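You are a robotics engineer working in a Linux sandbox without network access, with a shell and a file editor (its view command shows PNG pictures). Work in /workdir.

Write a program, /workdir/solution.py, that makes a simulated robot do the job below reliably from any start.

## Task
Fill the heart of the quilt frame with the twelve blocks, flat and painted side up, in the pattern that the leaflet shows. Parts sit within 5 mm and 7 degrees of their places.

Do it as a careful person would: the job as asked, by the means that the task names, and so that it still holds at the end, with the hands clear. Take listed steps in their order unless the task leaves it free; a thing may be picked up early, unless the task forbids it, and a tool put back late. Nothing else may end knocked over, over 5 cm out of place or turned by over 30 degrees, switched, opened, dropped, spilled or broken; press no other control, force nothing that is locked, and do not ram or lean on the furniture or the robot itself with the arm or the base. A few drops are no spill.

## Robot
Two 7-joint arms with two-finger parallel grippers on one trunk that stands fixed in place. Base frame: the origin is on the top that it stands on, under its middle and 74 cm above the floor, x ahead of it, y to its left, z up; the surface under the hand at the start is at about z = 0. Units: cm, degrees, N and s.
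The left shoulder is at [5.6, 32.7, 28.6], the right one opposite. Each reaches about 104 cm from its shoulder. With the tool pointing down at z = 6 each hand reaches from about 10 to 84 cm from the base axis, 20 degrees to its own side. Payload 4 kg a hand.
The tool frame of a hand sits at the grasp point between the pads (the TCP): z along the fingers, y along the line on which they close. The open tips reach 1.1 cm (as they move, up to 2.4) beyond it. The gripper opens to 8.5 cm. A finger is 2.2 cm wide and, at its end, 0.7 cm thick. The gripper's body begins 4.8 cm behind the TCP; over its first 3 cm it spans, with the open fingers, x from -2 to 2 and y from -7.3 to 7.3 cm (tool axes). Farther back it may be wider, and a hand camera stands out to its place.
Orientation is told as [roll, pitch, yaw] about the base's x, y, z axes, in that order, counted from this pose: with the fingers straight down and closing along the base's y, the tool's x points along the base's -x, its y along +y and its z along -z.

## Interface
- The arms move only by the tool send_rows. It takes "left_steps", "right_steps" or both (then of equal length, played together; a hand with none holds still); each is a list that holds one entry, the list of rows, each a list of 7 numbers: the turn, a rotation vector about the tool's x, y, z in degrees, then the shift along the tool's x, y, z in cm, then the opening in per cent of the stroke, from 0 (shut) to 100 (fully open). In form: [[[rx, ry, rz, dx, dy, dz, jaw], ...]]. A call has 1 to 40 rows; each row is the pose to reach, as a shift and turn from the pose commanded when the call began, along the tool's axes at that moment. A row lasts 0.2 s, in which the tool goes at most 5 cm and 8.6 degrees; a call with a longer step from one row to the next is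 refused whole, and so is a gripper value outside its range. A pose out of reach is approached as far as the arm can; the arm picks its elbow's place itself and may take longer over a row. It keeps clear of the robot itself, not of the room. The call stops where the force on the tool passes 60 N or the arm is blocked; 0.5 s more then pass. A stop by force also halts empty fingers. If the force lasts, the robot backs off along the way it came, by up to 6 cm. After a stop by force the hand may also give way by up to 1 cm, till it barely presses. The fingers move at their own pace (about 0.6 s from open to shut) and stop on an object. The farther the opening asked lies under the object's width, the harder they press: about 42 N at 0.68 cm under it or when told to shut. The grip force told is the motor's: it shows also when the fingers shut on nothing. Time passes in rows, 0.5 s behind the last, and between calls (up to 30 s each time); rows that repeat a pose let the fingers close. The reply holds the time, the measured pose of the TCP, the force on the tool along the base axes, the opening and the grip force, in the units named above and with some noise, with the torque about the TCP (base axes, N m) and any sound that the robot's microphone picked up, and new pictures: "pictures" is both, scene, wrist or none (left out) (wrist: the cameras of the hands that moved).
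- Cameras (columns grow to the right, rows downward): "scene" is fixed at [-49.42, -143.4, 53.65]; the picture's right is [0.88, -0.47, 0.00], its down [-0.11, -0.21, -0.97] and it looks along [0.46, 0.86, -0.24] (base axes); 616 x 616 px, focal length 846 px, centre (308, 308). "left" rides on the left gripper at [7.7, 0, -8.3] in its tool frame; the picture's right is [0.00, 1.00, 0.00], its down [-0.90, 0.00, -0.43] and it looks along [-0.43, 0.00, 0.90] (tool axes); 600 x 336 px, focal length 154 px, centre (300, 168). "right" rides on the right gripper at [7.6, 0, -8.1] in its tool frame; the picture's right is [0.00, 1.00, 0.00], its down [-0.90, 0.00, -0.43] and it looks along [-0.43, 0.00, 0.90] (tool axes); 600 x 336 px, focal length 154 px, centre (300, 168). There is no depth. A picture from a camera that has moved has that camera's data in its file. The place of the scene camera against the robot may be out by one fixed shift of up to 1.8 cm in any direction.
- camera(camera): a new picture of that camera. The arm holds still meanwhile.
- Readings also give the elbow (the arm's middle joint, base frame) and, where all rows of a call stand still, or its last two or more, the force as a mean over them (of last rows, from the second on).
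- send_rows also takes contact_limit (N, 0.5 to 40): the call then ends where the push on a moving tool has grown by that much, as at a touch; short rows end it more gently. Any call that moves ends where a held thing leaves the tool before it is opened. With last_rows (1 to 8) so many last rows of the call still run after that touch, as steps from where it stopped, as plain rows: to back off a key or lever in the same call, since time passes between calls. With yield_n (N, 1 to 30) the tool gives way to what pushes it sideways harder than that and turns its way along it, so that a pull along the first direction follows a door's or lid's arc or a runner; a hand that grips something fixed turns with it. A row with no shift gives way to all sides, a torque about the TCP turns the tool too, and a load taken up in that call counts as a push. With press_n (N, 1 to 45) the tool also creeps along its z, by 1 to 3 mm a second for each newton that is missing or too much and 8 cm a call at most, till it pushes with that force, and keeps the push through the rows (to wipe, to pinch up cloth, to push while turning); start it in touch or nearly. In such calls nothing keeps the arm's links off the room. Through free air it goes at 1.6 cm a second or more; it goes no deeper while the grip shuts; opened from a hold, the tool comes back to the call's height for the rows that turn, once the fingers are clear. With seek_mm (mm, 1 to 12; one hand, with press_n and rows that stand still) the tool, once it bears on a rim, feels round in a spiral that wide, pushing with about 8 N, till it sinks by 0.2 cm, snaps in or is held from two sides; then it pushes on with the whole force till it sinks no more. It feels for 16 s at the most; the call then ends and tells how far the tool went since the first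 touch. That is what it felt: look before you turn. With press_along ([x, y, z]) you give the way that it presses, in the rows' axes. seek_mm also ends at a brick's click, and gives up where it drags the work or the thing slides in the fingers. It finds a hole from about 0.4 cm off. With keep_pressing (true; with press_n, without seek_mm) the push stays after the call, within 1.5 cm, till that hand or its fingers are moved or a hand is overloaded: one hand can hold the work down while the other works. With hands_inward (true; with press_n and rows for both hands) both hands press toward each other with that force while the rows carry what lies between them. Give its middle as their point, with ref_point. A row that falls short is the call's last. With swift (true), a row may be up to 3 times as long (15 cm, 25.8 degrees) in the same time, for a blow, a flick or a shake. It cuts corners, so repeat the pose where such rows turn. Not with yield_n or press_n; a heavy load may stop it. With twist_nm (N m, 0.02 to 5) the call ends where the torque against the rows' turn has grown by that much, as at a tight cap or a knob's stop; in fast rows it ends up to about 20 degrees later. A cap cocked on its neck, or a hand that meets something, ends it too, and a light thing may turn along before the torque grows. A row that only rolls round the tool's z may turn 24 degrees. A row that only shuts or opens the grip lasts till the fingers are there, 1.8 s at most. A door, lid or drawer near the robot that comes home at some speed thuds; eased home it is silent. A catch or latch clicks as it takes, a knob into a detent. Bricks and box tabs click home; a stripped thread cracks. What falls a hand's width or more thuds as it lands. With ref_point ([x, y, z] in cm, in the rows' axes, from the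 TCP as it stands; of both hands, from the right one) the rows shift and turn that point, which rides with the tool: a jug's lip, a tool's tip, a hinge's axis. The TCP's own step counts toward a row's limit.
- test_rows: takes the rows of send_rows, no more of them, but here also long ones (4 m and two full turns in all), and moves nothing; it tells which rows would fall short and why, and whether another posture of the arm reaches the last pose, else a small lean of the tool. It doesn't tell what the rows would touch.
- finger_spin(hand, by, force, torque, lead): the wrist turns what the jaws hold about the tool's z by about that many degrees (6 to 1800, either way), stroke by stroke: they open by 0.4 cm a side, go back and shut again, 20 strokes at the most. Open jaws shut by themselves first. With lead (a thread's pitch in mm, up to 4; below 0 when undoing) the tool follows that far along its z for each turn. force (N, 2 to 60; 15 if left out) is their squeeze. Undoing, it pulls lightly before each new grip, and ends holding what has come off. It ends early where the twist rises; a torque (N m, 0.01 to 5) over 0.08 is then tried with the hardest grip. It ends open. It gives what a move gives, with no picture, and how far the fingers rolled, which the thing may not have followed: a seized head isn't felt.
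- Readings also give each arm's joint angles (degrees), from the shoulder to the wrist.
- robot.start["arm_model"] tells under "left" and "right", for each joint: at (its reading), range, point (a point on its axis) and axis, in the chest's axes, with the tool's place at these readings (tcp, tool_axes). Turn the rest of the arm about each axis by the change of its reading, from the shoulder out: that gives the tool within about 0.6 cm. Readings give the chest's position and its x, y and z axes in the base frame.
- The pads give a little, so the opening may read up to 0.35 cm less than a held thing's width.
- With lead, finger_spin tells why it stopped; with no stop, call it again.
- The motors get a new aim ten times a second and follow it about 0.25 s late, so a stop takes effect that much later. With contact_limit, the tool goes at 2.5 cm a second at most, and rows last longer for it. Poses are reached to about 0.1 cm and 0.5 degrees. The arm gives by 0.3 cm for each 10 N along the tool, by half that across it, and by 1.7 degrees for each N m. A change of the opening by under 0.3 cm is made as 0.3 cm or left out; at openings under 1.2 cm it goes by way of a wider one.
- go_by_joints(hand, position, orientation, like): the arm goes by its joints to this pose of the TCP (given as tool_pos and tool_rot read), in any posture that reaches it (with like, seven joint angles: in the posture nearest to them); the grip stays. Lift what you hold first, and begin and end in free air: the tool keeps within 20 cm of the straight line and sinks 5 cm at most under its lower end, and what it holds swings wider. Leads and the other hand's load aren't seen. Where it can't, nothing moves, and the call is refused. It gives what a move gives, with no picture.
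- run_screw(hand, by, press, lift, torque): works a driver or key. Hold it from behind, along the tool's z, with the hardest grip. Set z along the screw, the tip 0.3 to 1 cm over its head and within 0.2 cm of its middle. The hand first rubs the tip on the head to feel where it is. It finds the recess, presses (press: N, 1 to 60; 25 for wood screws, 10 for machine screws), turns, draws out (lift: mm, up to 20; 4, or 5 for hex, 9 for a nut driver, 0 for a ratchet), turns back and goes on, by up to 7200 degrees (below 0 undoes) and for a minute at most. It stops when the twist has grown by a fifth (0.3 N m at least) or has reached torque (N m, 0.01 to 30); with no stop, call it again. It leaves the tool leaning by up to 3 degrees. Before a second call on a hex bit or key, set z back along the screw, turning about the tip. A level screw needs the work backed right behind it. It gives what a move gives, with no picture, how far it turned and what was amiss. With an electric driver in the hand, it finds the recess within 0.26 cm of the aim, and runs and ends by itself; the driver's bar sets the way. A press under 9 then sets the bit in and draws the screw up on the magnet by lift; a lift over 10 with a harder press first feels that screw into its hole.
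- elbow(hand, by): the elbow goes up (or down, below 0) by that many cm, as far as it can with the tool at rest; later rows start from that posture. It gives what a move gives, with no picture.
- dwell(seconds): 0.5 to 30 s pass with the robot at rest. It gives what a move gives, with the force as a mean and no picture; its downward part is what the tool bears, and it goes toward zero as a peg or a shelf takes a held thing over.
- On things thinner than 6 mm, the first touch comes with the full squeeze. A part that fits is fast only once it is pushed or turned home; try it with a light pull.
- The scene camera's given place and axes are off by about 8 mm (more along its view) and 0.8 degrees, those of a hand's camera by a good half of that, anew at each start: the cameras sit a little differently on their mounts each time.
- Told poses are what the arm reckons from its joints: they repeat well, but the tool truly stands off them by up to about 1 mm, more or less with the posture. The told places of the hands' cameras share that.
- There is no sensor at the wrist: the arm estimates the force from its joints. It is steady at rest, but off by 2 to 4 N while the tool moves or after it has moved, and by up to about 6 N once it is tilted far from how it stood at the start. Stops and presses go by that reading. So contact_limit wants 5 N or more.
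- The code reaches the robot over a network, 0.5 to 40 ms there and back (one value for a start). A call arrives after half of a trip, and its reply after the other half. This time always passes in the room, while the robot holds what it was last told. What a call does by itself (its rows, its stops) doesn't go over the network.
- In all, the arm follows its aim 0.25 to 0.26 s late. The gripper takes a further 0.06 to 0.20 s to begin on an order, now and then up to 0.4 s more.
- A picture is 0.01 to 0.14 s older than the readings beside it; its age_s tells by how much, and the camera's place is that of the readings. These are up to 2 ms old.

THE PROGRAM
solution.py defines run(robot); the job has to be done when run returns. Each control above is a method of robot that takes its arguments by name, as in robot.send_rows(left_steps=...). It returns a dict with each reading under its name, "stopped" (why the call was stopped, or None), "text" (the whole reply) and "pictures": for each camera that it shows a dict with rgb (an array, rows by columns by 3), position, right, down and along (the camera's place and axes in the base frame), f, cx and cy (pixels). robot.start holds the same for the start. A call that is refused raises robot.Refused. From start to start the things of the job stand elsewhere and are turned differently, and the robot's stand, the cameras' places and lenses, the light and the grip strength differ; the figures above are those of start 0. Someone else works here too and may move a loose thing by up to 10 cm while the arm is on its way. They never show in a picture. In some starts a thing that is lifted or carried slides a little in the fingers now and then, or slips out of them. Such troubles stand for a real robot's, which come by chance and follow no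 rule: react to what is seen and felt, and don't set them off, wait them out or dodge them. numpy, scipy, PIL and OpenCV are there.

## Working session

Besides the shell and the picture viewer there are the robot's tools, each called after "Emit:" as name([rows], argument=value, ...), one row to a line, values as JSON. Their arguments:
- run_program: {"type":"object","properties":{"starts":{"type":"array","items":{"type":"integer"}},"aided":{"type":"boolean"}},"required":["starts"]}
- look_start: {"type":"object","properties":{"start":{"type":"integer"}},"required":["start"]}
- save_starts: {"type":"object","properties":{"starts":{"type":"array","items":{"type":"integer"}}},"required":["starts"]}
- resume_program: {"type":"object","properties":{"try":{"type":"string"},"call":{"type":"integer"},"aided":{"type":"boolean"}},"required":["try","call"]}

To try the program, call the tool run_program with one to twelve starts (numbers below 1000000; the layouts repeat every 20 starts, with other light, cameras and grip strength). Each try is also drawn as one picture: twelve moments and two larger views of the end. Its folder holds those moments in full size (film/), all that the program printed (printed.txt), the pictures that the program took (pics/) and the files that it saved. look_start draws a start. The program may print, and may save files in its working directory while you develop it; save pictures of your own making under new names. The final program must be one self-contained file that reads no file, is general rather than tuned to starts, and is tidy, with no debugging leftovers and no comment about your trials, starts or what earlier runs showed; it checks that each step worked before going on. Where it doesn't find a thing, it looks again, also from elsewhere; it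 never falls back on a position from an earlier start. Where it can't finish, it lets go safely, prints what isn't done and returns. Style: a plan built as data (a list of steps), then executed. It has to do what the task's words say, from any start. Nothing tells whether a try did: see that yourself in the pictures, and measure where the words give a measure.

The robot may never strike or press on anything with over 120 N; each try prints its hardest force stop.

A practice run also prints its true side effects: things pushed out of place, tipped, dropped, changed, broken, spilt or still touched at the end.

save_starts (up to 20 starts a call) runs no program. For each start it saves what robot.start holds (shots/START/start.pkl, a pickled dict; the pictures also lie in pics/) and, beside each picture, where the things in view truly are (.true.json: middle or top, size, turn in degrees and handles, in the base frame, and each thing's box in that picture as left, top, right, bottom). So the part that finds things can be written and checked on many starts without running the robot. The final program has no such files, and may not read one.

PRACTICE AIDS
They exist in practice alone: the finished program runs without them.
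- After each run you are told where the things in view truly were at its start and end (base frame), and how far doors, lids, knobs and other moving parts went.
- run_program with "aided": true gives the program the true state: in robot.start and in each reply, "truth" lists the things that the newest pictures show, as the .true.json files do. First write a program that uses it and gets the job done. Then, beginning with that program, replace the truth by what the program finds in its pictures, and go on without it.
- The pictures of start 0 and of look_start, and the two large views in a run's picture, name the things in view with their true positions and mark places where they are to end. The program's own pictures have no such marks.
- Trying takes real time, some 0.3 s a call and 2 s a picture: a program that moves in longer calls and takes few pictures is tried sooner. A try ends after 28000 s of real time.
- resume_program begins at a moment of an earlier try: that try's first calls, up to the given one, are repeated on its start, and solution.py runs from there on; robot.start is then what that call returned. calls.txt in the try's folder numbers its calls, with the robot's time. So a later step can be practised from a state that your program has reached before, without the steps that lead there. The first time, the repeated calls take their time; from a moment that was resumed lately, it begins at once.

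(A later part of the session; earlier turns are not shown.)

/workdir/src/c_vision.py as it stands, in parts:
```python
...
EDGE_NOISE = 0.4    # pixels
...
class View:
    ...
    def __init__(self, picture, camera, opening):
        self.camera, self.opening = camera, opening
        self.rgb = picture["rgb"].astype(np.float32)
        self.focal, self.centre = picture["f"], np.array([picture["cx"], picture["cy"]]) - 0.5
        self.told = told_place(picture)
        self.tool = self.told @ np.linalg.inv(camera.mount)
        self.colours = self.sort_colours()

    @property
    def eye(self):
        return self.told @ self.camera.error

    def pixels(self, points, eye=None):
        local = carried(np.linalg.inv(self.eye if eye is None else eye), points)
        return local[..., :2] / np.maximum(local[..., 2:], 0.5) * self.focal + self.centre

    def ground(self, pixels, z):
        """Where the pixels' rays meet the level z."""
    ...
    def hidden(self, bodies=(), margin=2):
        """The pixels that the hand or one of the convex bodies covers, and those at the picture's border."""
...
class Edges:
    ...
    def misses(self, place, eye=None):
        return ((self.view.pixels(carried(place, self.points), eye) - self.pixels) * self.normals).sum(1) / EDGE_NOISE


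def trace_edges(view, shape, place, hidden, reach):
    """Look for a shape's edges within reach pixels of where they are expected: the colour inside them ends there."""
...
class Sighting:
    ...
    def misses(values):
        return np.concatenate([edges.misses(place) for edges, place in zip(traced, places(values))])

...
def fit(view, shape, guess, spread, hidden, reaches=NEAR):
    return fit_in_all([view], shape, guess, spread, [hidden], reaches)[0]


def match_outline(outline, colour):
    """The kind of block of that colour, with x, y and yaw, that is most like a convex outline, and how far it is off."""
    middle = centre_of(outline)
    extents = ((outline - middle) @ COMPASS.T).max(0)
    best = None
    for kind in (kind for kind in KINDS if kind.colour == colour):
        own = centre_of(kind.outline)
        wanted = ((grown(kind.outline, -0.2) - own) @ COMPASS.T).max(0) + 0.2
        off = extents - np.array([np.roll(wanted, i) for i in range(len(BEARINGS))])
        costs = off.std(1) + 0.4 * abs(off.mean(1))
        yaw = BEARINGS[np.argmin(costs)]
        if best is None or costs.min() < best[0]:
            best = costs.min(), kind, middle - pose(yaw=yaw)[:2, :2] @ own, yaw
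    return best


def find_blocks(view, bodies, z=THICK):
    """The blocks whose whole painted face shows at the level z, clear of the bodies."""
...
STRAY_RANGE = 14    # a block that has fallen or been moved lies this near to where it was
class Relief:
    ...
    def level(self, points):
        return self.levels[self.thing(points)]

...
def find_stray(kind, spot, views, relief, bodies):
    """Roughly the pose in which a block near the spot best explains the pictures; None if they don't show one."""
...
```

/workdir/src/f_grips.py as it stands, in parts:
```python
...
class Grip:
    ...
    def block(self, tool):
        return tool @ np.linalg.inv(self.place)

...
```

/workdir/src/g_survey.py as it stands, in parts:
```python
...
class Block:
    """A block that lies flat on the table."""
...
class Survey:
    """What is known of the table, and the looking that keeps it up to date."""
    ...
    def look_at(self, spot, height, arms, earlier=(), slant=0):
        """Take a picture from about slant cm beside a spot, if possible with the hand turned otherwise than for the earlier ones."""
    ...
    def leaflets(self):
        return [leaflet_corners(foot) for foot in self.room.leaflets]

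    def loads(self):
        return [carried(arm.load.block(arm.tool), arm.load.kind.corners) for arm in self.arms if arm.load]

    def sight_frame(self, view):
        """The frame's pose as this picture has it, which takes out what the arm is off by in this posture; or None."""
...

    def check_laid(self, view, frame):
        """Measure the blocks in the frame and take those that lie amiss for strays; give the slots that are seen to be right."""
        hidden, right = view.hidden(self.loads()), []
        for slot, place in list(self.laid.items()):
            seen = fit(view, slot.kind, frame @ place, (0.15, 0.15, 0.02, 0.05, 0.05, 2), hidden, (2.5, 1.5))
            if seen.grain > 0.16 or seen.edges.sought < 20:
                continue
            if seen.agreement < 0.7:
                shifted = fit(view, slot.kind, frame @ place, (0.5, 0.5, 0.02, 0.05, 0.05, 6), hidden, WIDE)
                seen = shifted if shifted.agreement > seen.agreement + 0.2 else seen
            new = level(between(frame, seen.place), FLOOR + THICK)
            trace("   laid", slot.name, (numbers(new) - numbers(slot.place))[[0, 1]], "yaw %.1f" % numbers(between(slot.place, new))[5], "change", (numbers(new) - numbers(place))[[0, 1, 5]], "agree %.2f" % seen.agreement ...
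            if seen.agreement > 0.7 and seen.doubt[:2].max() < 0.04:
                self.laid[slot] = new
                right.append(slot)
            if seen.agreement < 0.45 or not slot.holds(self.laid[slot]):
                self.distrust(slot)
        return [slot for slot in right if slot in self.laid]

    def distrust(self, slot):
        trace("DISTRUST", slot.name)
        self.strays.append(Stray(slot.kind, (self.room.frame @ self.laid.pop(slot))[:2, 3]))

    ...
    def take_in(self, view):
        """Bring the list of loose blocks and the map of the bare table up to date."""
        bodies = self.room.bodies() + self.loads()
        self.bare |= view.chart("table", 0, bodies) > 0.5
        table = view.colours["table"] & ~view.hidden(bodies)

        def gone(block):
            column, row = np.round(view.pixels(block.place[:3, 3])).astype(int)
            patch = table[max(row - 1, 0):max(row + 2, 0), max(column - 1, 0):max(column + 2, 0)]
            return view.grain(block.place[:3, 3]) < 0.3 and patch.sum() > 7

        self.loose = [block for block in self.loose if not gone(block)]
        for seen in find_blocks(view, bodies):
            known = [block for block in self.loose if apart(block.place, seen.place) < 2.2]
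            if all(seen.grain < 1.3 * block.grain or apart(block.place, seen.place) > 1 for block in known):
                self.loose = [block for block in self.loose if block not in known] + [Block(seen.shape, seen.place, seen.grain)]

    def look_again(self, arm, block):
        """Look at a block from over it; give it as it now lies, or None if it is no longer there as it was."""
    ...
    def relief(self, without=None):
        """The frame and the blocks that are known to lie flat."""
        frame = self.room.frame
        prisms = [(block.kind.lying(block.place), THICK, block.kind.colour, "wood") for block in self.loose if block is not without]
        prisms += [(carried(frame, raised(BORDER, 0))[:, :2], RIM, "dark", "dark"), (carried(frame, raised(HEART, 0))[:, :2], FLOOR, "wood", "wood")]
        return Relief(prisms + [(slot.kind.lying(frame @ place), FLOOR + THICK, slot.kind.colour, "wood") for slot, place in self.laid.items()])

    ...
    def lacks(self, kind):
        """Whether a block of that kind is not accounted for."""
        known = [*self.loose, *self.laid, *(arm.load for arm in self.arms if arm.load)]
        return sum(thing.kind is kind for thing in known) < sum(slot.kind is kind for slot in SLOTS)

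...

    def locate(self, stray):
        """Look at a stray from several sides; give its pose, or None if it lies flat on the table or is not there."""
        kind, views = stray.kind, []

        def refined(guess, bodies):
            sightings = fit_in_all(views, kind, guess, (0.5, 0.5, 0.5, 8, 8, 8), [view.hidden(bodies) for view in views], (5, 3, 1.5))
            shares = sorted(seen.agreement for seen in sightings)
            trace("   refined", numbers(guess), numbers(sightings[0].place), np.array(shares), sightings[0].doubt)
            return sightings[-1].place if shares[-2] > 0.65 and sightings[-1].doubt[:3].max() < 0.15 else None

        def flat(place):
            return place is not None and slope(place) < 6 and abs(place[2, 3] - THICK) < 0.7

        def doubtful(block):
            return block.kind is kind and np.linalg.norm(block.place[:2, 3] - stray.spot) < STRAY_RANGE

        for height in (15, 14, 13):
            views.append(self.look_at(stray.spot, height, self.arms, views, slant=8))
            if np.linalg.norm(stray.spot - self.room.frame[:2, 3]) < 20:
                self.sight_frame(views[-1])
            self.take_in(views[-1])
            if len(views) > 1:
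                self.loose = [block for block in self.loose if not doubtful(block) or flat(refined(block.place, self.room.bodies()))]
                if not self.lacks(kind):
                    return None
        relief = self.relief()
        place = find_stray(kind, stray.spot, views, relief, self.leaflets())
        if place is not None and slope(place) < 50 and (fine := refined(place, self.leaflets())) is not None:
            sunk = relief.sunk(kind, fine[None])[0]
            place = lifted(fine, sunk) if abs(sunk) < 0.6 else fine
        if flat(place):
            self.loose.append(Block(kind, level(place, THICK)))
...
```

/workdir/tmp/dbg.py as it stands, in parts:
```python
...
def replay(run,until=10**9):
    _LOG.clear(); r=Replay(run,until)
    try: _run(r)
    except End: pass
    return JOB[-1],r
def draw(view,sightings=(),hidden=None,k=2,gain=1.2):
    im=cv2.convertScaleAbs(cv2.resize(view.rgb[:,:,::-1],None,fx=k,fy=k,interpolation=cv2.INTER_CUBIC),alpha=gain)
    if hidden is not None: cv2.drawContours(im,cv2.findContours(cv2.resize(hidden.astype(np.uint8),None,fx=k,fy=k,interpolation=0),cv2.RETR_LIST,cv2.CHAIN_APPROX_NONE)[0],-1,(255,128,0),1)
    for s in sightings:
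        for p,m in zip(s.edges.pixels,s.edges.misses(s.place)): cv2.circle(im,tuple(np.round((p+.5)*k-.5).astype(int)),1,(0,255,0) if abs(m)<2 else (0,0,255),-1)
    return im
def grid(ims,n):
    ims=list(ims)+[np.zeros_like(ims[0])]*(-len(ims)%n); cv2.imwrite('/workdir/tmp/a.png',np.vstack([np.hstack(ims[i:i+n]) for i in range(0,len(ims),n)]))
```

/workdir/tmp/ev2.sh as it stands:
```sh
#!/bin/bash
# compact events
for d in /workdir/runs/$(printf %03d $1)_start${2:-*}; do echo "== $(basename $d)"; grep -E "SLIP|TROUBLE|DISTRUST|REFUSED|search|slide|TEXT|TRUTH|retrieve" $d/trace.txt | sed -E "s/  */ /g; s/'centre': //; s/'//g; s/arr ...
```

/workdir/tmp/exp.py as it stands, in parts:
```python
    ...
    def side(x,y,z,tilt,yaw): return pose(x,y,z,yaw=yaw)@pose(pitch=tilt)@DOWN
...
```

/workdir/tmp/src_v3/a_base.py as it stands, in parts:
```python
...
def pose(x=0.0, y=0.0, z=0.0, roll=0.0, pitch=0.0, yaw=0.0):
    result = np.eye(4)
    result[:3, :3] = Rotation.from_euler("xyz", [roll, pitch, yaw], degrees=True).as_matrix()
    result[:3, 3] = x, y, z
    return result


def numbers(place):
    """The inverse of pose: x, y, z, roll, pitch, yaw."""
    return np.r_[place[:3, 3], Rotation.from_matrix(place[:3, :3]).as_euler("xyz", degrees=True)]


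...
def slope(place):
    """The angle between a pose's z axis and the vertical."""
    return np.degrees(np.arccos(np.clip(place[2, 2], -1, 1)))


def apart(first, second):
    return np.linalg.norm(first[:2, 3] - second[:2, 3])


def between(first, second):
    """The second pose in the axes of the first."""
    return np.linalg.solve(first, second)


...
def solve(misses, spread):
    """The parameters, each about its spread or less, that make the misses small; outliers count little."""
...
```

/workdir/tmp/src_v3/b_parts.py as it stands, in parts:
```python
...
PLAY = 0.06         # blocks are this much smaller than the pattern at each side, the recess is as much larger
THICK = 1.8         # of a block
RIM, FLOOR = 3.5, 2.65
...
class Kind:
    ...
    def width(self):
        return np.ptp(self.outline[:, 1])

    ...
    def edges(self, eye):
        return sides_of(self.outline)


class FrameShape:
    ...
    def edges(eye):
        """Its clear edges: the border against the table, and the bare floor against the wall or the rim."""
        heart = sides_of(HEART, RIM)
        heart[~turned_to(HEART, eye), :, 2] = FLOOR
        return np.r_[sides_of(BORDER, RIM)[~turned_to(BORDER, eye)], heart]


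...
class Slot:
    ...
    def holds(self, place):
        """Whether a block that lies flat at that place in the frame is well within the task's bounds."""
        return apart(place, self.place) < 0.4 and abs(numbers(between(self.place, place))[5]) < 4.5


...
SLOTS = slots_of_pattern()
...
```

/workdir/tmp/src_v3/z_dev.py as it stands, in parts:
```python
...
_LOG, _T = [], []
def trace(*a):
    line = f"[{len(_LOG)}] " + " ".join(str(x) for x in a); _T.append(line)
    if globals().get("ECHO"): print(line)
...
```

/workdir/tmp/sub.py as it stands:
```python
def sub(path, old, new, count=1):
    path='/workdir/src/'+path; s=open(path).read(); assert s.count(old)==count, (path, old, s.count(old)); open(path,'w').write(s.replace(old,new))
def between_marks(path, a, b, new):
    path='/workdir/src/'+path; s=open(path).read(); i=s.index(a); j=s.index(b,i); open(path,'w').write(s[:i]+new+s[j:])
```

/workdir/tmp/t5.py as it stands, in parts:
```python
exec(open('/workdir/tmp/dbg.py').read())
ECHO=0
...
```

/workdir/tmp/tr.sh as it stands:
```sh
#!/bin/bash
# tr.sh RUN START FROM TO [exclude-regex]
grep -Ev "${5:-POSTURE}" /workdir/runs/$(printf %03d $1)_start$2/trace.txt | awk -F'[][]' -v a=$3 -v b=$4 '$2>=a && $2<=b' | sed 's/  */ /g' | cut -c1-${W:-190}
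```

Emit:
run_program(starts=[34,36,37,38,20,23,29,31])

```text
start 34: the program ran to its end; ended at 566 s after 313 calls; force stops 0; side effects: none; picture: runs/019_start34/film.png
truly, at the start (base frame, cm): quilt frame middle [36.1, 34.8, 1.8], turned -83.0 degrees; pink long wedge block middle [17.6, 9.6, 0.9], turned 18.0 degrees; pink long wedge block middle [32.7, 54.6, 0.9], turned 178.0 degrees; teal wide slant block middle [33.6, 67.6, 0.9], turned 112.0 degrees; teal wide slant block middle [16.9, 26.8, 0.9], turned -167.0 degrees; red short wedge block middle [43.4, 2.7, 0.9], turned 43.0 degrees; red short wedge block middle [11.6, 65.1, 0.9], turned -51.0 degrees; pink slim slant block middle [32.1, 0.5, 0.9], turned -87.0 degrees; pink slim slant block middle [46.2, 72.1, 0.9], turned 93.0 degrees; red square block middle [53.4, 66.2, 0.9], turned 148.0 degrees; white square block middle [28.9, 14.2, 0.9], turned 117.0 degrees; white square block middle [22.2, 65.6, 0.9], turned -41.0 degrees; red square block middle [40.2, 16.7, 0.9], turned 66.0 degrees; white arrow feather middle [40.0, -15.1, 0.5], turned 8.0 degrees; brown arrow head middle [28.9, -16.3, 0.5], turned -15.0 degrees; white arrow shaft middle [35.8, -24.0, 1.2], turned 0.0 degrees
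truly, at the end (base frame, cm): quilt frame middle [36.1, 34.8, 1.8], turned -83.0 degrees; pink long wedge block middle [34.0, 30.9, 3.5], turned -38.0 degrees; pink long wedge block middle [33.3, 38.1, 3.5], turned -128.0 degrees; teal wide slant block middle [39.0, 39.9, 3.5], turned 142.0 degrees; teal wide slant block middle [40.1, 30.6, 3.5], turned 52.0 degrees; red short wedge block middle [39.8, 43.6, 3.5], turned -38.0 degrees; red short wedge block middle [41.8, 27.1, 3.5], turned -128.0 degrees; pink slim slant block middle [42.6, 39.3, 3.5], turned -83.0 degrees; pink slim slant block middle [43.7, 32.0, 3.5], turned -83.0 degrees; red square block middle [39.5, 35.3, 3.5], turned 142.0 degrees; white square block middle [36.9, 37.3, 3.5], turned 142.0 degrees; white square block middle [37.4, 32.6, 3.5], turned -128.0 degrees; red square block middle [34.8, 34.7, 3.5], turned 52.0 degrees; leaflet middle [61.4, 26.7, 13.3], turned -87.0 degrees; brown arrow shaft middle [35.8, -59.0, 1.2], turned 0.0 degrees; round sign middle [35.8, -41.5, 2.1], turned -90.0 degrees
All twelve blocks lie in the heart.
cpu 27

start 36: the program ran to its end; ended at 633 s after 315 calls; force stops 0; side effects: none; picture: runs/019_start36/film.png
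truly, at the start (base frame, cm): quilt frame middle [36.9, 5.2, 1.8], turned -83.0 degrees; pink long wedge block middle [46.9, -20.6, 0.9], turned 92.0 degrees; pink long wedge block middle [41.6, 36.0, 0.9], turned -95.0 degrees; teal wide slant block middle [60.8, 41.1, 0.9], turned -20.0 degrees; teal wide slant block middle [16.9, -26.7, 0.9], turned 86.0 degrees; red short wedge block middle [37.5, -26.2, 0.9], turned 171.0 degrees; red short wedge block middle [33.6, 40.4, 0.9], turned 34.0 degrees; pink slim slant block middle [17.7, -14.6, 0.9], turned 135.0 degrees; pink slim slant block middle [16.0, 19.9, 0.9], turned -80.0 degrees; red square block middle [25.6, 22.5, 0.9], turned 88.0 degrees; white square block middle [20.2, -37.9, 0.9], turned -113.0 degrees; white square block middle [22.3, 35.9, 0.9], turned 173.0 degrees; red square block middle [54.0, -26.5, 0.9], turned 166.0 degrees; leaflet middle [61.9, 6.9, 13.3], turned -88.0 degrees
truly, at the end (base frame, cm): quilt frame middle [36.9, 5.2, 1.8], turned -83.0 degrees; pink long wedge block middle [34.8, 1.4, 3.5], turned -38.0 degrees; pink long wedge block middle [33.9, 8.4, 3.5], turned -127.0 degrees; teal wide slant block middle [39.7, 10.2, 3.5], turned -38.0 degrees; teal wide slant block middle [40.9, 1.0, 3.5], turned 52.0 degrees; red short wedge block middle [40.4, 14.0, 3.5], turned -38.0 degrees; red short wedge block middle [42.6, -2.4, 3.5], turned -127.0 degrees; pink slim slant block middle [43.5, 9.6, 3.5], turned 96.0 degrees; pink slim slant block middle [44.4, 2.5, 3.5], turned -81.0 degrees; red square block middle [40.2, 5.6, 3.5], turned 53.0 degrees; white square block middle [38.2, 3.0, 3.5], turned -127.0 degrees; white square block middle [37.6, 7.7, 3.5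], turned 53.0 degrees; red square block middle [35.6, 5.0, 3.5], turned -127.0 degrees; white arrow shaft middle [35.8, -54.0, 1.2], turned 0.0 degrees; white arrow feather middle [40.0, -45.1, 0.5], turned 8.0 degrees; brown arrow head middle [28.9, -46.3, 0.5], turned -15.0 degrees
All twelve blocks lie in the heart.
cpu 29

start 37: the program ran to its end; ended at 687 s after 336 calls; force stops 0; side effects: none; picture: runs/019_start37/film.png
truly, at the start (base frame, cm): quilt frame middle [33.1, 20.3, 1.8], turned -81.0 degrees; pink long wedge block middle [33.3, -8.8, 0.9], turned -177.0 degrees; pink long wedge block middle [34.9, 59.1, 0.9], turned -150.0 degrees; teal wide slant block middle [40.3, 43.9, 0.9], turned -77.0 degrees; teal wide slant block middle [42.4, -18.9, 0.9], turned 145.0 degrees; red short wedge block middle [20.7, -20.4, 0.9], turned 108.0 degrees; red short wedge block middle [26.0, 48.4, 0.9], turned -98.0 degrees; pink slim slant block middle [13.5, 12.2, 0.9], turned 117.0 degrees; red square block middle [58.6, 49.9, 0.9], turned 57.0 degrees; white square block middle [48.4, -6.1, 0.9], turned 79.0 degrees; white square block middle [16.5, 41.5, 0.9], turned -133.0 degrees; red square block middle [29.4, -20.0, 0.9], turned 23.0 degrees; leaflet middle [58.2, 20.5, 13.3], turned -90.0 degrees
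truly, at the end (base frame, cm): quilt frame middle [33.1, 20.3, 1.8], turned -81.0 degrees; pink long wedge block middle [31.3, 16.3, 3.5], turned -36.0 degrees; pink long wedge block middle [30.1, 23.5, 3.5], turned -126.0 degrees; teal wide slant block middle [35.8, 25.5, 3.5], turned -36.0 degrees; teal wide slant block middle [37.3, 16.3, 3.5], turned -126.0 degrees; red short wedge block middle [36.3, 29.2, 3.5], turned -36.0 degrees; red short wedge block middle [38.9, 12.8, 3.5], turned -125.0 degrees; pink slim slant block middle [39.4, 25.1, 3.5], turned 99.0 degrees; pink slim slant block middle [40.8, 17.9, 3.5], turned -80.0 degrees; red square block middle [31.8, 20.1, 3.5], turned -36.0 degrees; white square block middle [34.5, 18.1, 3.5], turned 144.0 degrees; white square block middle [33.8, 22.8, 3.5], turned -126.0 degrees; red square block middle [36.4, 20.8, 3.5], turned 54.0 degrees; leaflet middle [58.2, -56.5, 13.3], turned -90.0 degrees; round sign middle [30.8, -56.5, 2.1], turned -90.0 degrees; leaflet middle [58.2, 20.5, 13.3], turned -90.0 degrees
All twelve blocks lie in the heart.
cpu 77

start 38: the program ran to its end; ended at 544 s after 293 calls; force stops 0; side effects: none; picture: runs/019_start38/film.png
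truly, at the start (base frame, cm): quilt frame middle [36.7, 5.2, 1.8], turned -99.0 degrees; pink long wedge block middle [43.0, -16.5, 0.9], turned 28.0 degrees; pink long wedge block middle [41.7, 22.7, 0.9], turned -180.0 degrees; teal wide slant block middle [47.6, 41.5, 0.9], turned -10.0 degrees; teal wide slant block middle [28.3, -12.5, 0.9], turned -169.0 degrees; red short wedge block middle [62.7, -23.5, 0.9], turned 135.0 degrees; red short wedge block middle [36.8, 42.7, 0.9], turned -112.0 degrees; pink slim slant block middle [42.7, -31.4, 0.9], turned 0.0 degrees; pink slim slant block middle [29.5, 27.2, 0.9], turned -85.0 degrees; red square block middle [22.3, 28.5, 0.9], turned -19.0 degrees; white square block middle [28.2, -38.6, 0.9], turned 32.0 degrees; white square block middle [42.0, 31.2, 0.9], turned -156.0 degrees; red square block middle [18.2, -9.5, 0.9], turned -170.0 degrees; leaflet middle [61.6, 4.1, 13.3], turned -88.0 degrees
truly, at the end (base frame, cm): quilt frame middle [36.7, 5.2, 1.8], turned -99.0 degrees; pink long wedge block middle [33.7, 2.0, 3.5], turned -54.0 degrees; pink long wedge block middle [34.8, 9.1, 3.5], turned -144.0 degrees; teal wide slant block middle [40.8, 9.2, 3.5], turned -53.0 degrees; teal wide slant block middle [39.4, -0.1, 3.5], turned -143.0 degrees; red short wedge block middle [42.5, 12.6, 3.5], turned -54.0 degrees; red short wedge block middle [40.2, -3.9, 3.5], turned -144.0 degrees; pink slim slant block middle [44.4, 7.6, 3.5], turned 80.0 degrees; pink slim slant block middle [43.1, 0.5, 3.5], turned -98.0 degrees; red square block middle [40.1, 4.6, 3.5], turned -143.0 degrees; white square block middle [38.1, 7.3, 3.5], turned -143.0 degrees; white square block middle [37.5, 2.6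, 3.5], turned 127.0 degrees; red square block middle [35.5, 5.3, 3.5], turned -143.0 degrees; white arrow shaft middle [35.8, -54.0, 1.2], turned 0.0 degrees; white arrow feather middle [40.0, -45.1, 0.5], turned 8.0 degrees; brown arrow head middle [28.9, -46.3, 0.5], turned -15.0 degrees
All twelve blocks lie in the heart.
cpu 24

start 20: the program ran to its end; ended at 641 s after 327 calls; force stops 0; side effects: none; picture: runs/019_start20/film.png
truly, at the start (base frame, cm): quilt frame middle [36.8, 2.9, 1.8], turned -88.0 degrees; pink long wedge block middle [40.2, -15.9, 0.9], turned 13.0 degrees; pink long wedge block middle [34.0, 22.7, 0.9], turned 159.0 degrees; teal wide slant block middle [52.4, 36.6, 0.9], turned 41.0 degrees; teal wide slant block middle [26.5, -18.8, 0.9], turned -70.0 degrees; red short wedge block middle [37.1, -23.8, 0.9], turned -27.0 degrees; red short wedge block middle [29.7, 34.6, 0.9], turned -95.0 degrees; pink slim slant block middle [55.4, -27.1, 0.9], turned -117.0 degrees; pink slim slant block middle [33.0, 45.0, 0.9], turned 167.0 degrees; red square block middle [15.7, 27.3, 0.9], turned 93.0 degrees; white square block middle [17.5, -33.8, 0.9], turned -64.0 degrees; white square block middle [20.0, 36.5, 0.9], turned -176.0 degrees; red square block middle [39.5, -38.6, 0.9], turned 79.0 degrees; leaflet middle [63.2, 5.5, 13.3], turned -90.0 degrees
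truly, at the end (base frame, cm): quilt frame middle [36.8, 2.9, 1.8], turned -88.0 degrees; pink long wedge block middle [34.5, -0.8, 3.5], turned -43.0 degrees; pink long wedge block middle [34.2, 6.4, 3.5], turned -133.0 degrees; teal wide slant block middle [40.1, 7.6, 3.5], turned -43.0 degrees; teal wide slant block middle [40.5, -1.6, 3.5], turned 47.0 degrees; red short wedge block middle [41.2, 11.4, 3.5], turned -43.0 degrees; red short wedge block middle [41.8, -5.2, 3.5], turned -133.0 degrees; pink slim slant block middle [43.7, 6.8, 3.5], turned -88.0 degrees; pink slim slant block middle [44.0, -0.5, 3.5], turned 92.0 degrees; red square block middle [40.2, 3.1, 3.5], turned 47.0 degrees; white square block middle [38.0, 0.6, 3.5], turned -133.0 degrees; white square block middle [37.7, 5.3, 3.5], turned -43.0 degrees; red square block middle [35.5, 2.8, 3.5], turned 137.0 degrees; white arrow shaft middle [35.8, -54.0, 1.2], turned 0.0 degrees; white arrow feather middle [40.0, -45.1, 0.5], turned 8.0 degrees; brown arrow head middle [28.9, -46.3, 0.5], turned -15.0 degrees
All twelve blocks lie in the heart.
cpu 34

start 23: the program ran to its end; ended at 651 s after 350 calls; force stops 0; side effects: none; picture: runs/019_start23/film.png
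truly, at the start (base frame, cm): quilt frame middle [34.8, 5.6, 1.8], turned -100.0 degrees; pink long wedge block middle [41.2, -18.1, 0.9], turned 75.0 degrees; pink long wedge block middle [40.7, 23.7, 0.9], turned 176.0 degrees; teal wide slant block middle [41.9, 40.6, 0.9], turned 22.0 degrees; teal wide slant block middle [27.1, -16.0, 0.9], turned 176.0 degrees; red short wedge block middle [49.7, -26.3, 0.9], turned -41.0 degrees; red short wedge block middle [26.2, 28.9, 0.9], turned -125.0 degrees; pink slim slant block middle [22.3, -30.6, 0.9], turned -16.0 degrees; pink slim slant block middle [39.7, 32.3, 0.9], turned -93.0 degrees; red square block middle [14.6, 21.2, 0.9], turned 47.0 degrees; white square block middle [39.7, -34.5, 0.9], turned 74.0 degrees; white square block middle [17.0, 42.7, 0.9], turned -111.0 degrees; red square block middle [21.2, -22.8, 0.9], turned -34.0 degrees; leaflet middle [61.7, 1.8, 13.3], turned -92.0 degrees
truly, at the end (base frame, cm): quilt frame middle [34.8, 5.6, 1.8], turned -100.0 degrees; pink long wedge block middle [31.7, 2.4, 3.5], turned -55.0 degrees; pink long wedge block middle [33.0, 9.6, 3.5], turned -145.0 degrees; teal wide slant block middle [39.0, 9.7, 3.5], turned -55.0 degrees; teal wide slant block middle [37.5, 0.5, 3.5], turned -144.0 degrees; red short wedge block middle [40.7, 13.1, 3.5], turned -55.0 degrees; red short wedge block middle [38.1, -3.4, 3.5], turned -145.0 degrees; pink slim slant block middle [42.3, 8.1, 3.5], turned 80.0 degrees; pink slim slant block middle [41.1, 1.0, 3.5], turned -99.0 degrees; red square block middle [33.5, 5.9, 3.5], turned 35.0 degrees; white square block middle [35.5, 3.2, 3.5], turned 125.0 degrees; white square block middle [36.2, 7.9, 3.5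], turned -145.0 degrees; red square block middle [38.1, 5.2, 3.5], turned 35.0 degrees; white arrow shaft middle [35.8, -54.0, 1.2], turned 0.0 degrees; white arrow feather middle [40.0, -45.1, 0.5], turned 8.0 degrees; brown arrow head middle [28.9, -46.3, 0.5], turned -15.0 degrees
All twelve blocks lie in the heart.
cpu 41

start 29: the program ran to its end; ended at 559 s after 299 calls; force stops 0; side effects: none; picture: runs/019_start29/film.png
truly, at the start (base frame, cm): quilt frame middle [37.5, 3.9, 1.8], turned -88.0 degrees; pink long wedge block middle [9.8, -16.4, 0.9], turned 50.0 degrees; pink long wedge block middle [35.0, 21.0, 0.9], turned -176.0 degrees; teal wide slant block middle [30.1, 39.9, 0.9], turned -77.0 degrees; teal wide slant block middle [27.0, -16.2, 0.9], turned -142.0 degrees; red short wedge block middle [56.6, -23.0, 0.9], turned -66.0 degrees; red short wedge block middle [18.2, 31.2, 0.9], turned -136.0 degrees; pink slim slant block middle [26.3, -30.4, 0.9], turned 143.0 degrees; pink slim slant block middle [58.7, 38.9, 0.9], turned 120.0 degrees; red square block middle [29.7, 28.6, 0.9], turned 58.0 degrees; white square block middle [41.0, -14.7, 0.9], turned 175.0 degrees; white square block middle [46.0, 33.6, 0.9], turned 177.0 degrees; red square block middle [47.4, -28.7, 0.9], turned -20.0 degrees; leaflet middle [61.2, 8.3, 13.3], turned -89.0 degrees
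truly, at the end (base frame, cm): quilt frame middle [37.5, 3.9, 1.8], turned -88.0 degrees; pink long wedge block middle [35.2, 0.1, 3.5], turned -43.0 degrees; pink long wedge block middle [34.9, 7.4, 3.5], turned -133.0 degrees; teal wide slant block middle [40.8, 8.7, 3.5], turned 138.0 degrees; teal wide slant block middle [41.2, -0.6, 3.5], turned -133.0 degrees; red short wedge block middle [41.8, 12.4, 3.5], turned -42.0 degrees; pink slim slant block middle [44.6, 8.0, 3.5], turned -86.0 degrees; pink slim slant block middle [44.8, 0.7, 3.5], turned 94.0 degrees; red square block middle [41.0, 4.1, 3.5], turned 48.0 degrees; white square block middle [38.6, 1.6, 3.5], turned -133.0 degrees; white square block middle [38.5, 6.3, 3.5], turned 138.0 degrees; red square block middle [36.2, 3.9, 3.5], turned 48.0 degrees; white arrow shaft middle [35.8, -54.0, 1.2], turned 0.0 degrees; white arrow feather middle [40.0, -45.1, 0.5], turned 8.0 degrees; brown arrow head middle [28.9, -46.3, 0.5], turned -15.0 degrees; round sign middle [35.8, -71.5, 2.1], turned -90.0 degrees
All twelve blocks lie in the heart.
cpu 27

start 31: the program ran to its end; ended at 781 s after 383 calls; force stops 0; side effects: none; picture: runs/019_start31/film.png
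truly, at the start (base frame, cm): quilt frame middle [36.4, 4.6, 1.8], turned -89.0 degrees; pink long wedge block middle [39.0, -18.2, 0.9], turned 89.0 degrees; pink long wedge block middle [31.7, 25.6, 0.9], turned 157.0 degrees; teal wide slant block middle [45.4, 42.1, 0.9], turned -138.0 degrees; teal wide slant block middle [18.0, -6.9, 0.9], turned -164.0 degrees; red short wedge block middle [53.4, -24.7, 0.9], turned -92.0 degrees; red short wedge block middle [28.0, 39.9, 0.9], turned -85.0 degrees; pink slim slant block middle [31.8, -24.8, 0.9], turned 97.0 degrees; pink slim slant block middle [47.1, 29.2, 0.9], turned -142.0 degrees; red square block middle [19.2, 27.8, 0.9], turned 96.0 degrees; white square block middle [32.5, -38.4, 0.9], turned 139.0 degrees; white square block middle [16.9, 39.9, 0.9], turned -109.0 degrees; red square block middle [28.8, -18.0, 0.9], turned -96.0 degrees; leaflet middle [63.0, 5.8, 13.3], turned -90.0 degrees
truly, at the end (base frame, cm): quilt frame middle [36.4, 4.6, 1.8], turned -89.0 degrees; pink long wedge block middle [34.0, 0.9, 3.5], turned -44.0 degrees; pink long wedge block middle [33.8, 8.0, 3.5], turned -134.0 degrees; teal wide slant block middle [39.7, 9.4, 3.5], turned 136.0 degrees; teal wide slant block middle [40.0, -0.1, 3.5], turned -134.0 degrees; red short wedge block middle [40.8, 12.9, 3.5], turned -44.0 degrees; red short wedge block middle [41.3, -3.5, 3.5], turned -133.0 degrees; pink slim slant block middle [43.4, 8.5, 3.5], turned 91.0 degrees; pink slim slant block middle [43.6, 1.2, 3.5], turned 92.0 degrees; red square block middle [39.9, 4.6, 3.5], turned 136.0 degrees; white square block middle [37.5, 2.1, 3.5], turned 136.0 degrees; white square block middle [37.4, 6.9,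 3.5], turned -134.0 degrees; red square block middle [35.1, 4.5, 3.5], turned -44.0 degrees; white arrow shaft middle [35.8, -54.0, 1.2], turned 0.0 degrees; white arrow feather middle [40.0, -45.1, 0.5], turned 8.0 degrees; brown arrow head middle [28.9, -46.3, 0.5], turned -15.0 degrees
Could not check the pattern: not all blocks are seen to lie in their slots.
Not done: check the pattern.
cpu 57
```

```bash
cd /workdir && ls runs/019_start31 && tmp/ev2.sh 19 | cut -c1-120; tmp/tr.sh 19 31 322 352 'POSTURE|frame' | grep -v 'agree \(1.00\|0.9\|0.8\)' | cut -c1-180
```

```text
calls.txt
film
film.png
log.pkl
pics
printed.txt
solution.py
trace.txt
== 019_start20
[170] SLIPPED teal wide slant [ 26.6 -18.74]
[267] slide left [33.02 44.97 1.8 ] [0. 0. 0.] [ 7. -12.12 0. ] lean 25
== 019_start23
[23] TROUBLE the fingers shut to 2.32 cm on the pink long wedge block
[100] SLIPPED white square [37.59 -0.71]
[106] retrieve right width 3.2 lean 25 to [ 40. -15.6 5.63 45.2 0. -135. ] cost 271
[231] SLIPPED teal wide slant [41.77 40.65]
== 019_start29
== 019_start31
[313] DISTRUST middle red square
[321] slide left [35.26 4.42 5.39] [0. 0. 0.] [-0.1 0.18 0. ] lean 0
[341] DISTRUST middle red square
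[349] slide left [35.27 4.46 4.85] [0. 0. 0.] [-0.13 0.14 0. ] lean 0
[363] DISTRUST middle red square
[371] slide left [35.27 4.52 4.76] [0. 0. 0.] [-0.25 -0.11 0. ] lean 0
== 019_start34
[247] SLIPPED pink slim slant [48.25 55.2 ]
[253] retrieve left width 1.8 lean 2 to [ 42.8 14.8 5.28 -44.71 0. 0. ] cost 481
== 019_start36
[47] TROUBLE the fingers shut to 2.32 cm on the pink long wedge block
[96] DISTRUST middle red square
[104] slide right [36.37 5.12 4.49] [0. 0. 0.] [-0.47 -0.11 0. ] lean 0
== 019_start37
[42] slide left [34.63 59.4 1.81] [0. 0. 0.] [ 0. -8. 0.] lean 25
[252] slide left [ 8.02 43.44 1.81] [ 2.36 0.11 -0. ] [12.12 7. 0. ] lean 40
[266] slide left [10.48 44.44 1.81] [0. 0. 0.] [13.52 3.62 0. ] lean 40
[284] TROUBLE the fingers shut to 1.27 cm on the pink slim slant block
== 019_start38
[323] press -0.16
[325] slid [-0.1 0.23 -0.44]
[328] press -0.06
[331] laid middle red square [ 0.08 -0.11] yaw -0.0 change [-0.03 0.02 0.08] agree 0.70 44 doubt 0.012
[331] laid middle red square [-0.02 -0.06] yaw -0.0 change [-0.02 -0.06 -0.03] agree 0.59 39 doubt 0.020
[333] laid middle red square [ 0.08 -0.12] yaw -0.2 change [ 0.01 -0.01 -0.17] agree 0.67 43 doubt 0.011
[333] laid middle red square [ 0.03 -0.03] yaw 0.9 change [ 0.03 -0.03 0.9 ] agree 0.46 37 doubt 0.024
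[335] laid middle red square [0.11 0.01] yaw -0.6 change [ 0.11 0.01 -0.63] agree 0.56 39 doubt 0.015
[337] laid middle red square [0.09 0.01] yaw 0.4 change [0.09 0.01 0.42] agree 0.70 43 doubt 0.016
[339] laid middle red square [-0.01 -0.08] yaw 0.1 change [-0.01 -0.08 0.12] agree 0.58 43 doubt 0.017
[341] laid middle red square [ 0.07 -0. ] yaw 0.3 change [ 0.07 -0. 0.26] agree 0.60 43 doubt 0.015
[341] DISTRUST middle red square
[347] rough [ 35.1 4.55 4.38 -1.45 -0.86 136.62] borne 9.7 denied 0.0 edges -2.4 sunk 0.13 2618 [8.5 8.47]
[347] refined [ 35.1 4.55 4.38 -1.45 -0.86 136.62] [ 34.99 4.43 4.85 -1.63 -0.17 135.72] [0.61 0.95 0.97] [0.01 0.01 0.04 0.75 0.67 0.35]
[347] stray red square [35.2 4.66] [ 35.26 4.44 4.85 -1.63 -0.17 135.72]
[349] slide left [35.27 4.46 4.85] [0. 0. 0.] [-0.13 0.14 0. ] lean 0 [-120. -33. -153. 111. -22. 42. -80.]
[351] press -0.13
```

```bash
cd /workdir && export OMP_NUM_THREADS=1 OPENBLAS_NUM_THREADS=1 && cat > tmp/q.py <<'E'
exec(open('/workdir/tmp/dbg.py').read())
SEEN=[]
_cl=Survey.check_laid
def cl(s,view,frame):
    SEEN.append((len(_LOG),view,frame,dict(s.laid))); return _cl(s,view,frame)
Survey.check_laid=cl
job,r=replay((19,31),342)
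pickle.dump([(n,v.rgb) for n,v,_,_ in SEEN[-6:]],open('/workdir/tmp/x.pkl','wb'))
ims=[]
def crop(im,v,p,k,h=40):
    c=np.round(v.pixels(p)*k).astype(int); im=cv2.copyMakeBorder(im,h*k,h*k,h*k,h*k,0)
    return im[c[1]:c[1]+2*h*k,c[0]:c[0]+2*h*k]
slot=SLOTS[2]
for n,v,f,laid in SEEN[-6:]:
    s=fit(v,slot.kind,f@laid.get(slot,slot.place),(0.15,0.15,0.02,0.05,0.05,2),v.hidden(),(2.5,1.5))
    print(n,s.agreement,len(s.edges.points),s.edges.sought,s.edges.misses(s.place).round(1))
    ims.append(crop(draw(v,[s],k=5,gain=1),v,s.place[:3,3],5))
grid(ims,3)
E
python3 tmp/q.py
```

```text
331 0.5897435897435898 39 39 [-3.1 -2.8 -2.9 -2.9 -2.9 -2.8 -2.8 -2.9 -3.  -3.2 -3.7 -3.8 -4.2 -4.2 -4.4 -4.2 -1.8 -1.4 -1.7 -0.7 -0.4 -0.6 -0.6 -0.5 -0.9 -0.4 -0.5 -0.  -0.1 -0.3 -1.1 -1.1 -1.2 -1.9 -1.  -1.5 -1.5 -1.3 -1. ]
333 0.4594594594594595 37 37 [-2.8  2.5 -3.4 -3.3 -3.5 -3.7  0.1  0.8 -0.6 -1.  -1.9 -2.3 -2.7 -2.3 -2.8 -2.1 -2.1 -3.1 -0.2 -0.  -0.1  0.  -0.1  0.1  0.  -0.  -0.2 -0.3 -1.6 -2.1 -1.8 -2.2 -2.  -2.1 -2.7 -2.6 -2.7]
335 0.5641025641025641 39 39 [ 2.4 -3.  -0.9 -3.3 -3.4 -3.1 -2.8 -2.4 -2.5 -3.1 -0.7 -0.2 -0.2 -0.1 -0.5 -0.9 -0.4 -0.2 -0.1  0.  -0.6 -0.5 -0.4 -0.4 -0.4 -0.4 -0.4 -0.5 -0.5 -0.5 -4.2 -4.2 -4.4 -4.4 -4.4 -4.3 -0.6 -4.3 -4.3]
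337 0.6976744186046512 43 43 [-4.3  0.7  0.4 -1.1 -1.  -4.6 -1.5 -4.  -4.   1.7  1.6 -0.3 -0.8 -1.1 -0.7 -1.3 -0.7 -0.9 -1.2 -0.8 -0.2 -0.2 -0.3  0.1  0.3  0.2  0.  -0.1 -0.2 -0.5 -0.6 -0.5 -1.7 -3.6 -4.2 -3.7 -4.8 -4.9  0.
 -4.8 -4.7 -4.7 -4.7]
339 0.5813953488372093 43 43 [-3.4 -3.6 -3.6 -3.8 -3.9 -3.9 -3.9 -2.5 -3.3  0.1 -3.9 -4.1 -4.5 -4.4 -3.7 -3.6 -1.  -0.8 -4.4 -3.7 -3.3 -0.4 -0.4 -0.   0.1  0.1 -0.1 -0.3 -0.4 -0.6 -0.7 -0.7 -1.3 -1.2 -1.1 -0.8 -0.9 -1.3 -1.5
 -1.4 -1.2 -0.9 -1. ]
341 0.6046511627906976 43 43 [-3.6 -3.6 -3.9 -0.9  0.3  0.7 -4.4 -4.3 -4.3 -2.4  0.3 -0.7 -0.7  1.3 -1.8 -1.9 -2.1 -0.6 -0.5 -0.2 -0.9 -1.9 -0.4 -0.2  0.2  0.  -0.3 -0.5 -0.2  0.2  0.1 -0.2 -0.5 -3.2 -3.2 -3.3 -3.6 -3.8 -3.9
 -0.6 -3.8 -3.6 -3.3]
```

View /workdir/tmp/a.png

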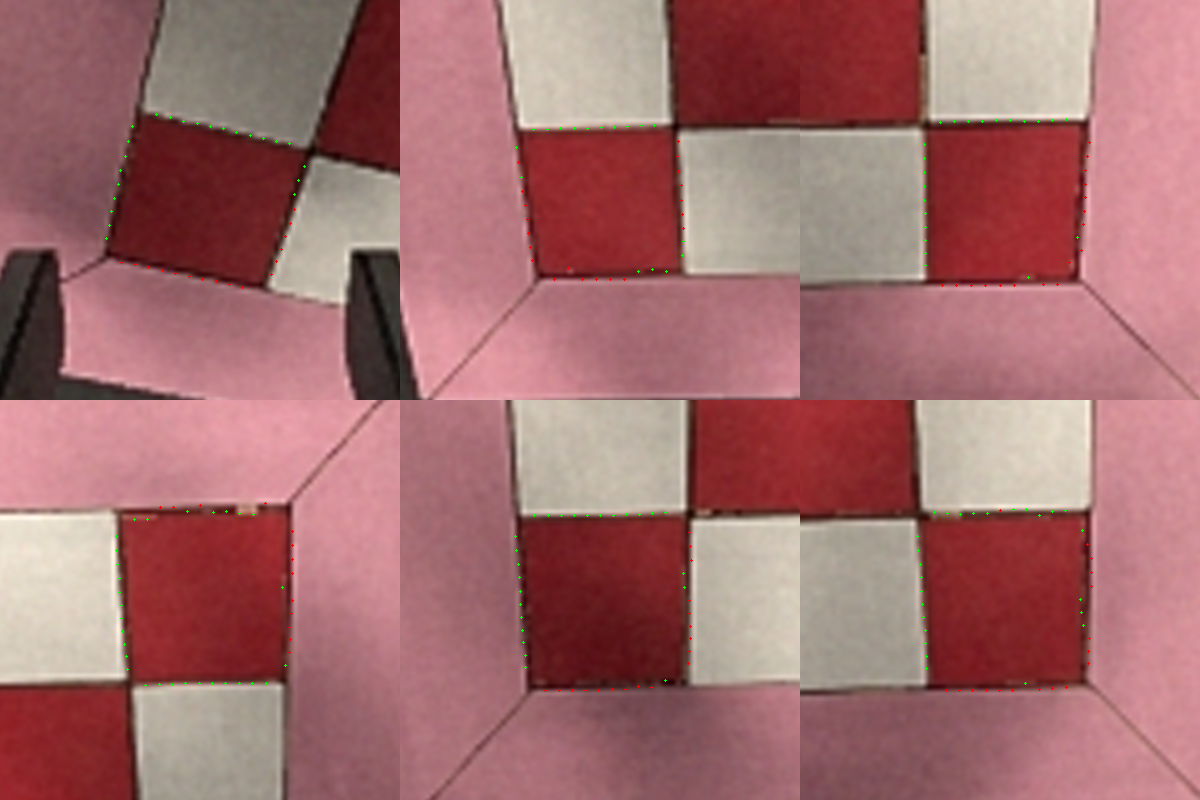

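```bash
cd /workdir && tmp/tr.sh 19 36 84 97 'POSTURE|frame|pink' | cut -c1-170; tmp/tr.sh 19 37 248 295 'POSTURE|frame|laid' | cut -c1-170; grep -n "agreement\|fit_in_all" src/*.py | cut -c1-160
```

```text
[84] load [-0.05 -0. 0.08 0. -0.93 0.02] agree 1.00 24
[88] insert middle red square bite 0.65 height 0.73 miss [-0.05 0.02 0.02 0.13 0.04 0.12] None
[93] press -0.04
[96] laid middle red square [-0.1 0.49] yaw -1.9 change [-0.15 0.46 -2.03] agree 1.00 39 doubt 0.014
[96] DISTRUST middle red square
[252] slide left [ 8.02 43.44 1.81] [ 2.36 0.11 -0. ] [12.12 7. 0. ] lean 40 [ 1. 41. 48. 137. -11. 49. -136.]
[254] press -0.03
[256] slid [12.05 6.97 -0.3 ]
[263] refined [ 10.4 44.34 1.81 -0. 0. -22.92] [ 10.53 44.43 1.97 -0.65 0.84 -23.57] [0.12 0.93] [0.1 0.17 0.21 1.2 1.51 1.13]
[265] refined [ 10.48 44.44 1.81 0. 0. 156.93] [ 10.53 44.44 1.97 0.63 -0.41 156.78] [0.12 0.93 0.98] [0.02 0.04 0.06 0.78 0.76 0.31]
[265] stray pink slim slant [20.14 50.44] None
[266] slide left [10.48 44.44 1.81] [0. 0. 0.] [13.52 3.62 0. ] lean 40 [ -15. 35. 26. 136. 3. 49. -156.]
[268] press -0.02
[270] slid [13.37 3.58 -0.03]
[276] refined [ 22.21 48.03 1.81 0. -0. -14.06] [ 22.21 47.95 2.03 0.4 0.46 -14.03] [0.95 1. ] [0.01 0.01 0.06 2.2 1.02 0.18]
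[276] stray pink slim slant [24. 48.07] None
[276] fetch pink slim slant left lean 20 cost 146 [ -25. 23. 0. 133. 19. 42. -157.] [ 35. 36. 0. 104. 17. 55. -146.]
[279] block pink slim slant [ 22.22 47.96 -14.2 ] off [ 0.03 -0.07 -0.14] agree 0.95 44 doubt [0.02 0.01 0.26]
[282] gripped 1.27 [ 0. 0.07 -0.03 0.07 -0.2 -0.19]
[284] TROUBLE the fingers shut to 1.27 cm on the pink slim slant block
[289] refined [ 28.52 40.94 1.8 -0. 0. -14.56] [ 28.54 40.98 1.97 -0.86 -0.06 -14.62] [0.91 0.97] [0.02 0.07 0.14 1.57 1.53 0.86]
[289] stray pink slim slant [22.22 47.96] None
[289] fetch pink slim slant left lean 10 cost 106 [ -14. 20. 0. 133. 8. 35. -159.] [ 30. 31. 0. 111. 11. 45. -137.]
[291] block pink slim slant [ 28.57 40.93 -14.44] off [ 0.06 -0. 0.12] agree 0.95 42 doubt [0.02 0.01 0.28]
[294] gripped 2.33 [ 0.03 0. 0.05 0.21 0. -0.04]
src/c_vision.py:172:    def agreement(self):
src/c_vision.py:180:def fit_in_all(views, shape, guess, spread, hiddens, reaches):
src/c_vision.py:200:    return fit_in_all([view], shape, guess, spread, [hidden], reaches)[0]
src/c_vision.py:233:                if seen.agreement > 0.65:
src/g_survey.py:85:                if seen.agreement > 0.7 and seen.edges.sought > 60:
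src/g_survey.py:122:            trace("frame", numbers(between(self.room.frame, seen.place)), "doubt", seen.doubt[[0, 1, 5]], "agree %.2f" % seen.agreement, see
src/g_survey.py:123:            if seen.agreement > 0.65 and seen.doubt[:2].max() < 0.09:
src/g_survey.py:148:            if seen.agreement < 0.7:
src/g_survey.py:150:                seen = shifted if shifted.agreement > seen.agreement + 0.2 else seen
src/g_survey.py:152:            trace("   laid", slot.name, (numbers(new) - numbers(slot.place))[[0, 1]], "yaw %.1f" % numbers(between(slot.place, new))[5], "ch
src/g_survey.py:153:            if seen.agreement > 0.7 and seen.doubt[:2].max() < 0.04:
src/g_survey.py:156:            if seen.agreement < 0.45 or not slot.holds(self.laid[slot]):
src/g_survey.py:207:        trace("block", kind.name, numbers(seen.place)[[0, 1, 5]], "off", change[[0, 1, 5]], "agree %.2f" % seen.agreement, seen.edges.sought
src/g_survey.py:208:        if seen.agreement < 0.65 or seen.doubt[:2].max() > 0.12:
src/g_survey.py:272:            sightings = fit_in_all(views, kind, guess, (0.5, 0.5, 0.5, 8, 8, 8), [view.hidden(bodies) for view in views], (5, 3, 1.5))
src/g_survey.py:273:            shares = sorted(seen.agreement for seen in sightings)
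src/h_job.py:185:        trace("load", numbers(between(grip.block(arm.tool), seen.place)), "agree %.2f" % seen.agreement, seen.edges.sought)
src/h_job.py:186:        if seen.agreement < 0.6:
```

```bash
cd /workdir && python3 - <<'E'
exec(open('/workdir/tmp/sub.py').read())
between_marks('c_vision.py','''    @property
    def agreement(self):''','def match_outline(','''    def agreement(self, joint=0.0):
        """The share of the edge points in sight that lie where they should, or beyond a dark joint of that width."""
        misses = self.edges.misses(self.place)
        return ((misses < 2) & (misses > -2 - joint / self.grain / EDGE_NOISE)).sum() / max(self.edges.sought, 8)


NEAR, WIDE = (3, 2, 1.5), (9, 6, 3, 1.5)       # the reaches of a fit's rounds


def fit(view, shape, guess, spread, hidden, reaches=NEAR):
    """Move a shape from the guess, by about the spread along and about its axes, till it matches the picture."""
    place = guess
    for reach in reaches:
        edges = trace_edges(view, shape, place, hidden, reach)
        change, doubt = solve(lambda values: edges.misses(guess @ pose(*values)), spread)
        place = guess @ pose(*change)
    return Sighting(shape, place, edges, doubt)


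''')
between_marks('g_survey.py','    def check_laid(self','    def distrust(self','''    def check_laid(self, view, frame):
        """Measure the blocks in the frame and take those that lie amiss for strays; give the slots that are seen to be right."""
        hidden, right = view.hidden(self.loads()), []
        for slot, place in list(self.laid.items()):
            seen = fit(view, slot.kind, frame @ place, (0.15, 0.15, 0.02, 0.05, 0.05, 2), hidden, (2.5, 1.5))
            if seen.grain > 0.16 or seen.edges.sought < 20:
                continue
            agreement = seen.agreement(2 * PLAY)
            if agreement < 0.85:
                shifted = fit(view, slot.kind, frame @ place, (0.5, 0.5, 0.02, 0.05, 0.05, 6), hidden, WIDE)
                if shifted.agreement(2 * PLAY) > agreement + 0.15:
                    seen, agreement = shifted, shifted.agreement(2 * PLAY)
            new = level(between(frame, seen.place), FLOOR + THICK)
            trace("   laid", slot.name, (numbers(new) - numbers(slot.place))[[0, 1]], "yaw %.1f" % numbers(between(slot.place, new))[5], "change", (numbers(new) - numbers(place))[[0, 1, 5]], "agree %.2f" % agreement, seen.edges.sought, "doubt %.3f" % seen.doubt[:2].max())
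            if agreement > 0.75 and seen.doubt[:2].max() < 0.04:
                self.laid[slot] = new
                right.append(slot)
            if agreement < 0.5 or not slot.holds(self.laid[slot]):
                self.distrust(slot)
        return [slot for slot in right if slot in self.laid]

''')
sub('g_survey.py','''        """Bring the list of loose blocks and the map of the bare table up to date."""''','''        """Bring the list of loose blocks and the map of the bare table up to date; give the blocks in sight."""''')
sub('g_survey.py','''        for seen in find_blocks(view, bodies):
            known =''','''        sightings = find_blocks(view, bodies)
        for seen in sightings:
            known =''')
sub('g_survey.py','''[Block(seen.shape, seen.place, seen.grain)]
''','''[Block(seen.shape, seen.place, seen.grain)]
        return sightings
''')
s=open('/workdir/src/g_survey.py').read()
s=s[:s.index('    def locate(self, stray):')]+'''    def locate(self, stray):
        """Look at a stray from several sides; give its pose, or None if it lies flat on the table or is not there."""
        kind, views, sightings = stray.kind, [], []

        def doubtful(block):
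            """A block that is raised or tilted seems to lie elsewhere from each side."""
            return (block.kind is kind and np.linalg.norm(block.place[:2, 3] - stray.spot) < STRAY_RANGE
                    and sum(apart(block.place, seen.place) < 0.45 for seen in sightings) < 2)

        for height in (15, 14, 13):
            views.append(self.look_at(stray.spot, height, self.arms, views, slant=8))
            if np.linalg.norm(stray.spot - self.room.frame[:2, 3]) < 20:
                self.sight_frame(views[-1])
            sightings += self.take_in(views[-1])
            if len(views) > 1:
                self.loose = [block for block in self.loose if not doubtful(block)]
                if not self.lacks(kind):
                    return None
        place = find_stray(kind, stray.spot, views, self.relief(), self.leaflets())
        if place is not None and slope(place) < 6 and abs(place[2, 3] - THICK) < 0.35:
            self.loose.append(Block(kind, level(place, THICK)))
            return None
        return place
'''
open('/workdir/src/g_survey.py','w').write(s)
import re
for f in ('c_vision.py','g_survey.py','h_job.py'):
    p='/workdir/src/'+f; s=open(p).read(); s=re.sub(r'seen\.agreement(?!\()','seen.agreement()',s); open(p,'w').write(s)
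E
grep -n "def sunk" -B2 -A6 src/c_vision.py | head -5; ./build.sh; export OMP_NUM_THREADS=1 OPENBLAS_NUM_THREADS=1; cat > tmp/q.py <<'E'
exec(open('/workdir/tmp/dbg.py').read())
for run in ((19,31),(19,29),(19,38),(16,30)):
    _T.clear(); job,r=replay(run)
    a=np.array([float(l.split('agree ')[1].split()[0]) for l in _T if ' laid ' in l])
    print(run,r.i,len(r.log),np.histogram(a,[0,.5,.6,.7,.75,.8,.85,.9,1.01])[0],[l for l in _T if 'DISTR' in l])
E
python3 tmp/q.py
```

```text
336-        return self.levels[self.thing(points)]
337-
338:    def sunk(self, kind, places):
339-        """How far a block in each pose would have to rise to rest on these things."""
340-        points = kind.skin @ places[:, :3, :3].transpose(0, 2, 1) + places[:, None, :3, 3]
All twelve blocks lie in the heart.
(19, 31) 306 383 [  0   0   0   0   0   0   1 127] []
DIVERGED at 297 camera go_by_joints
(19, 29) 297 299 [  0   0   0   0   0   0   1 145] []
All twelve blocks lie in the heart.
(19, 38) 293 293 [  0   0   0   0   0   0   0 111] []
All twelve blocks lie in the heart.
(16, 30) 392 392 [  0   0   0   0   0   1   1 123] []
```

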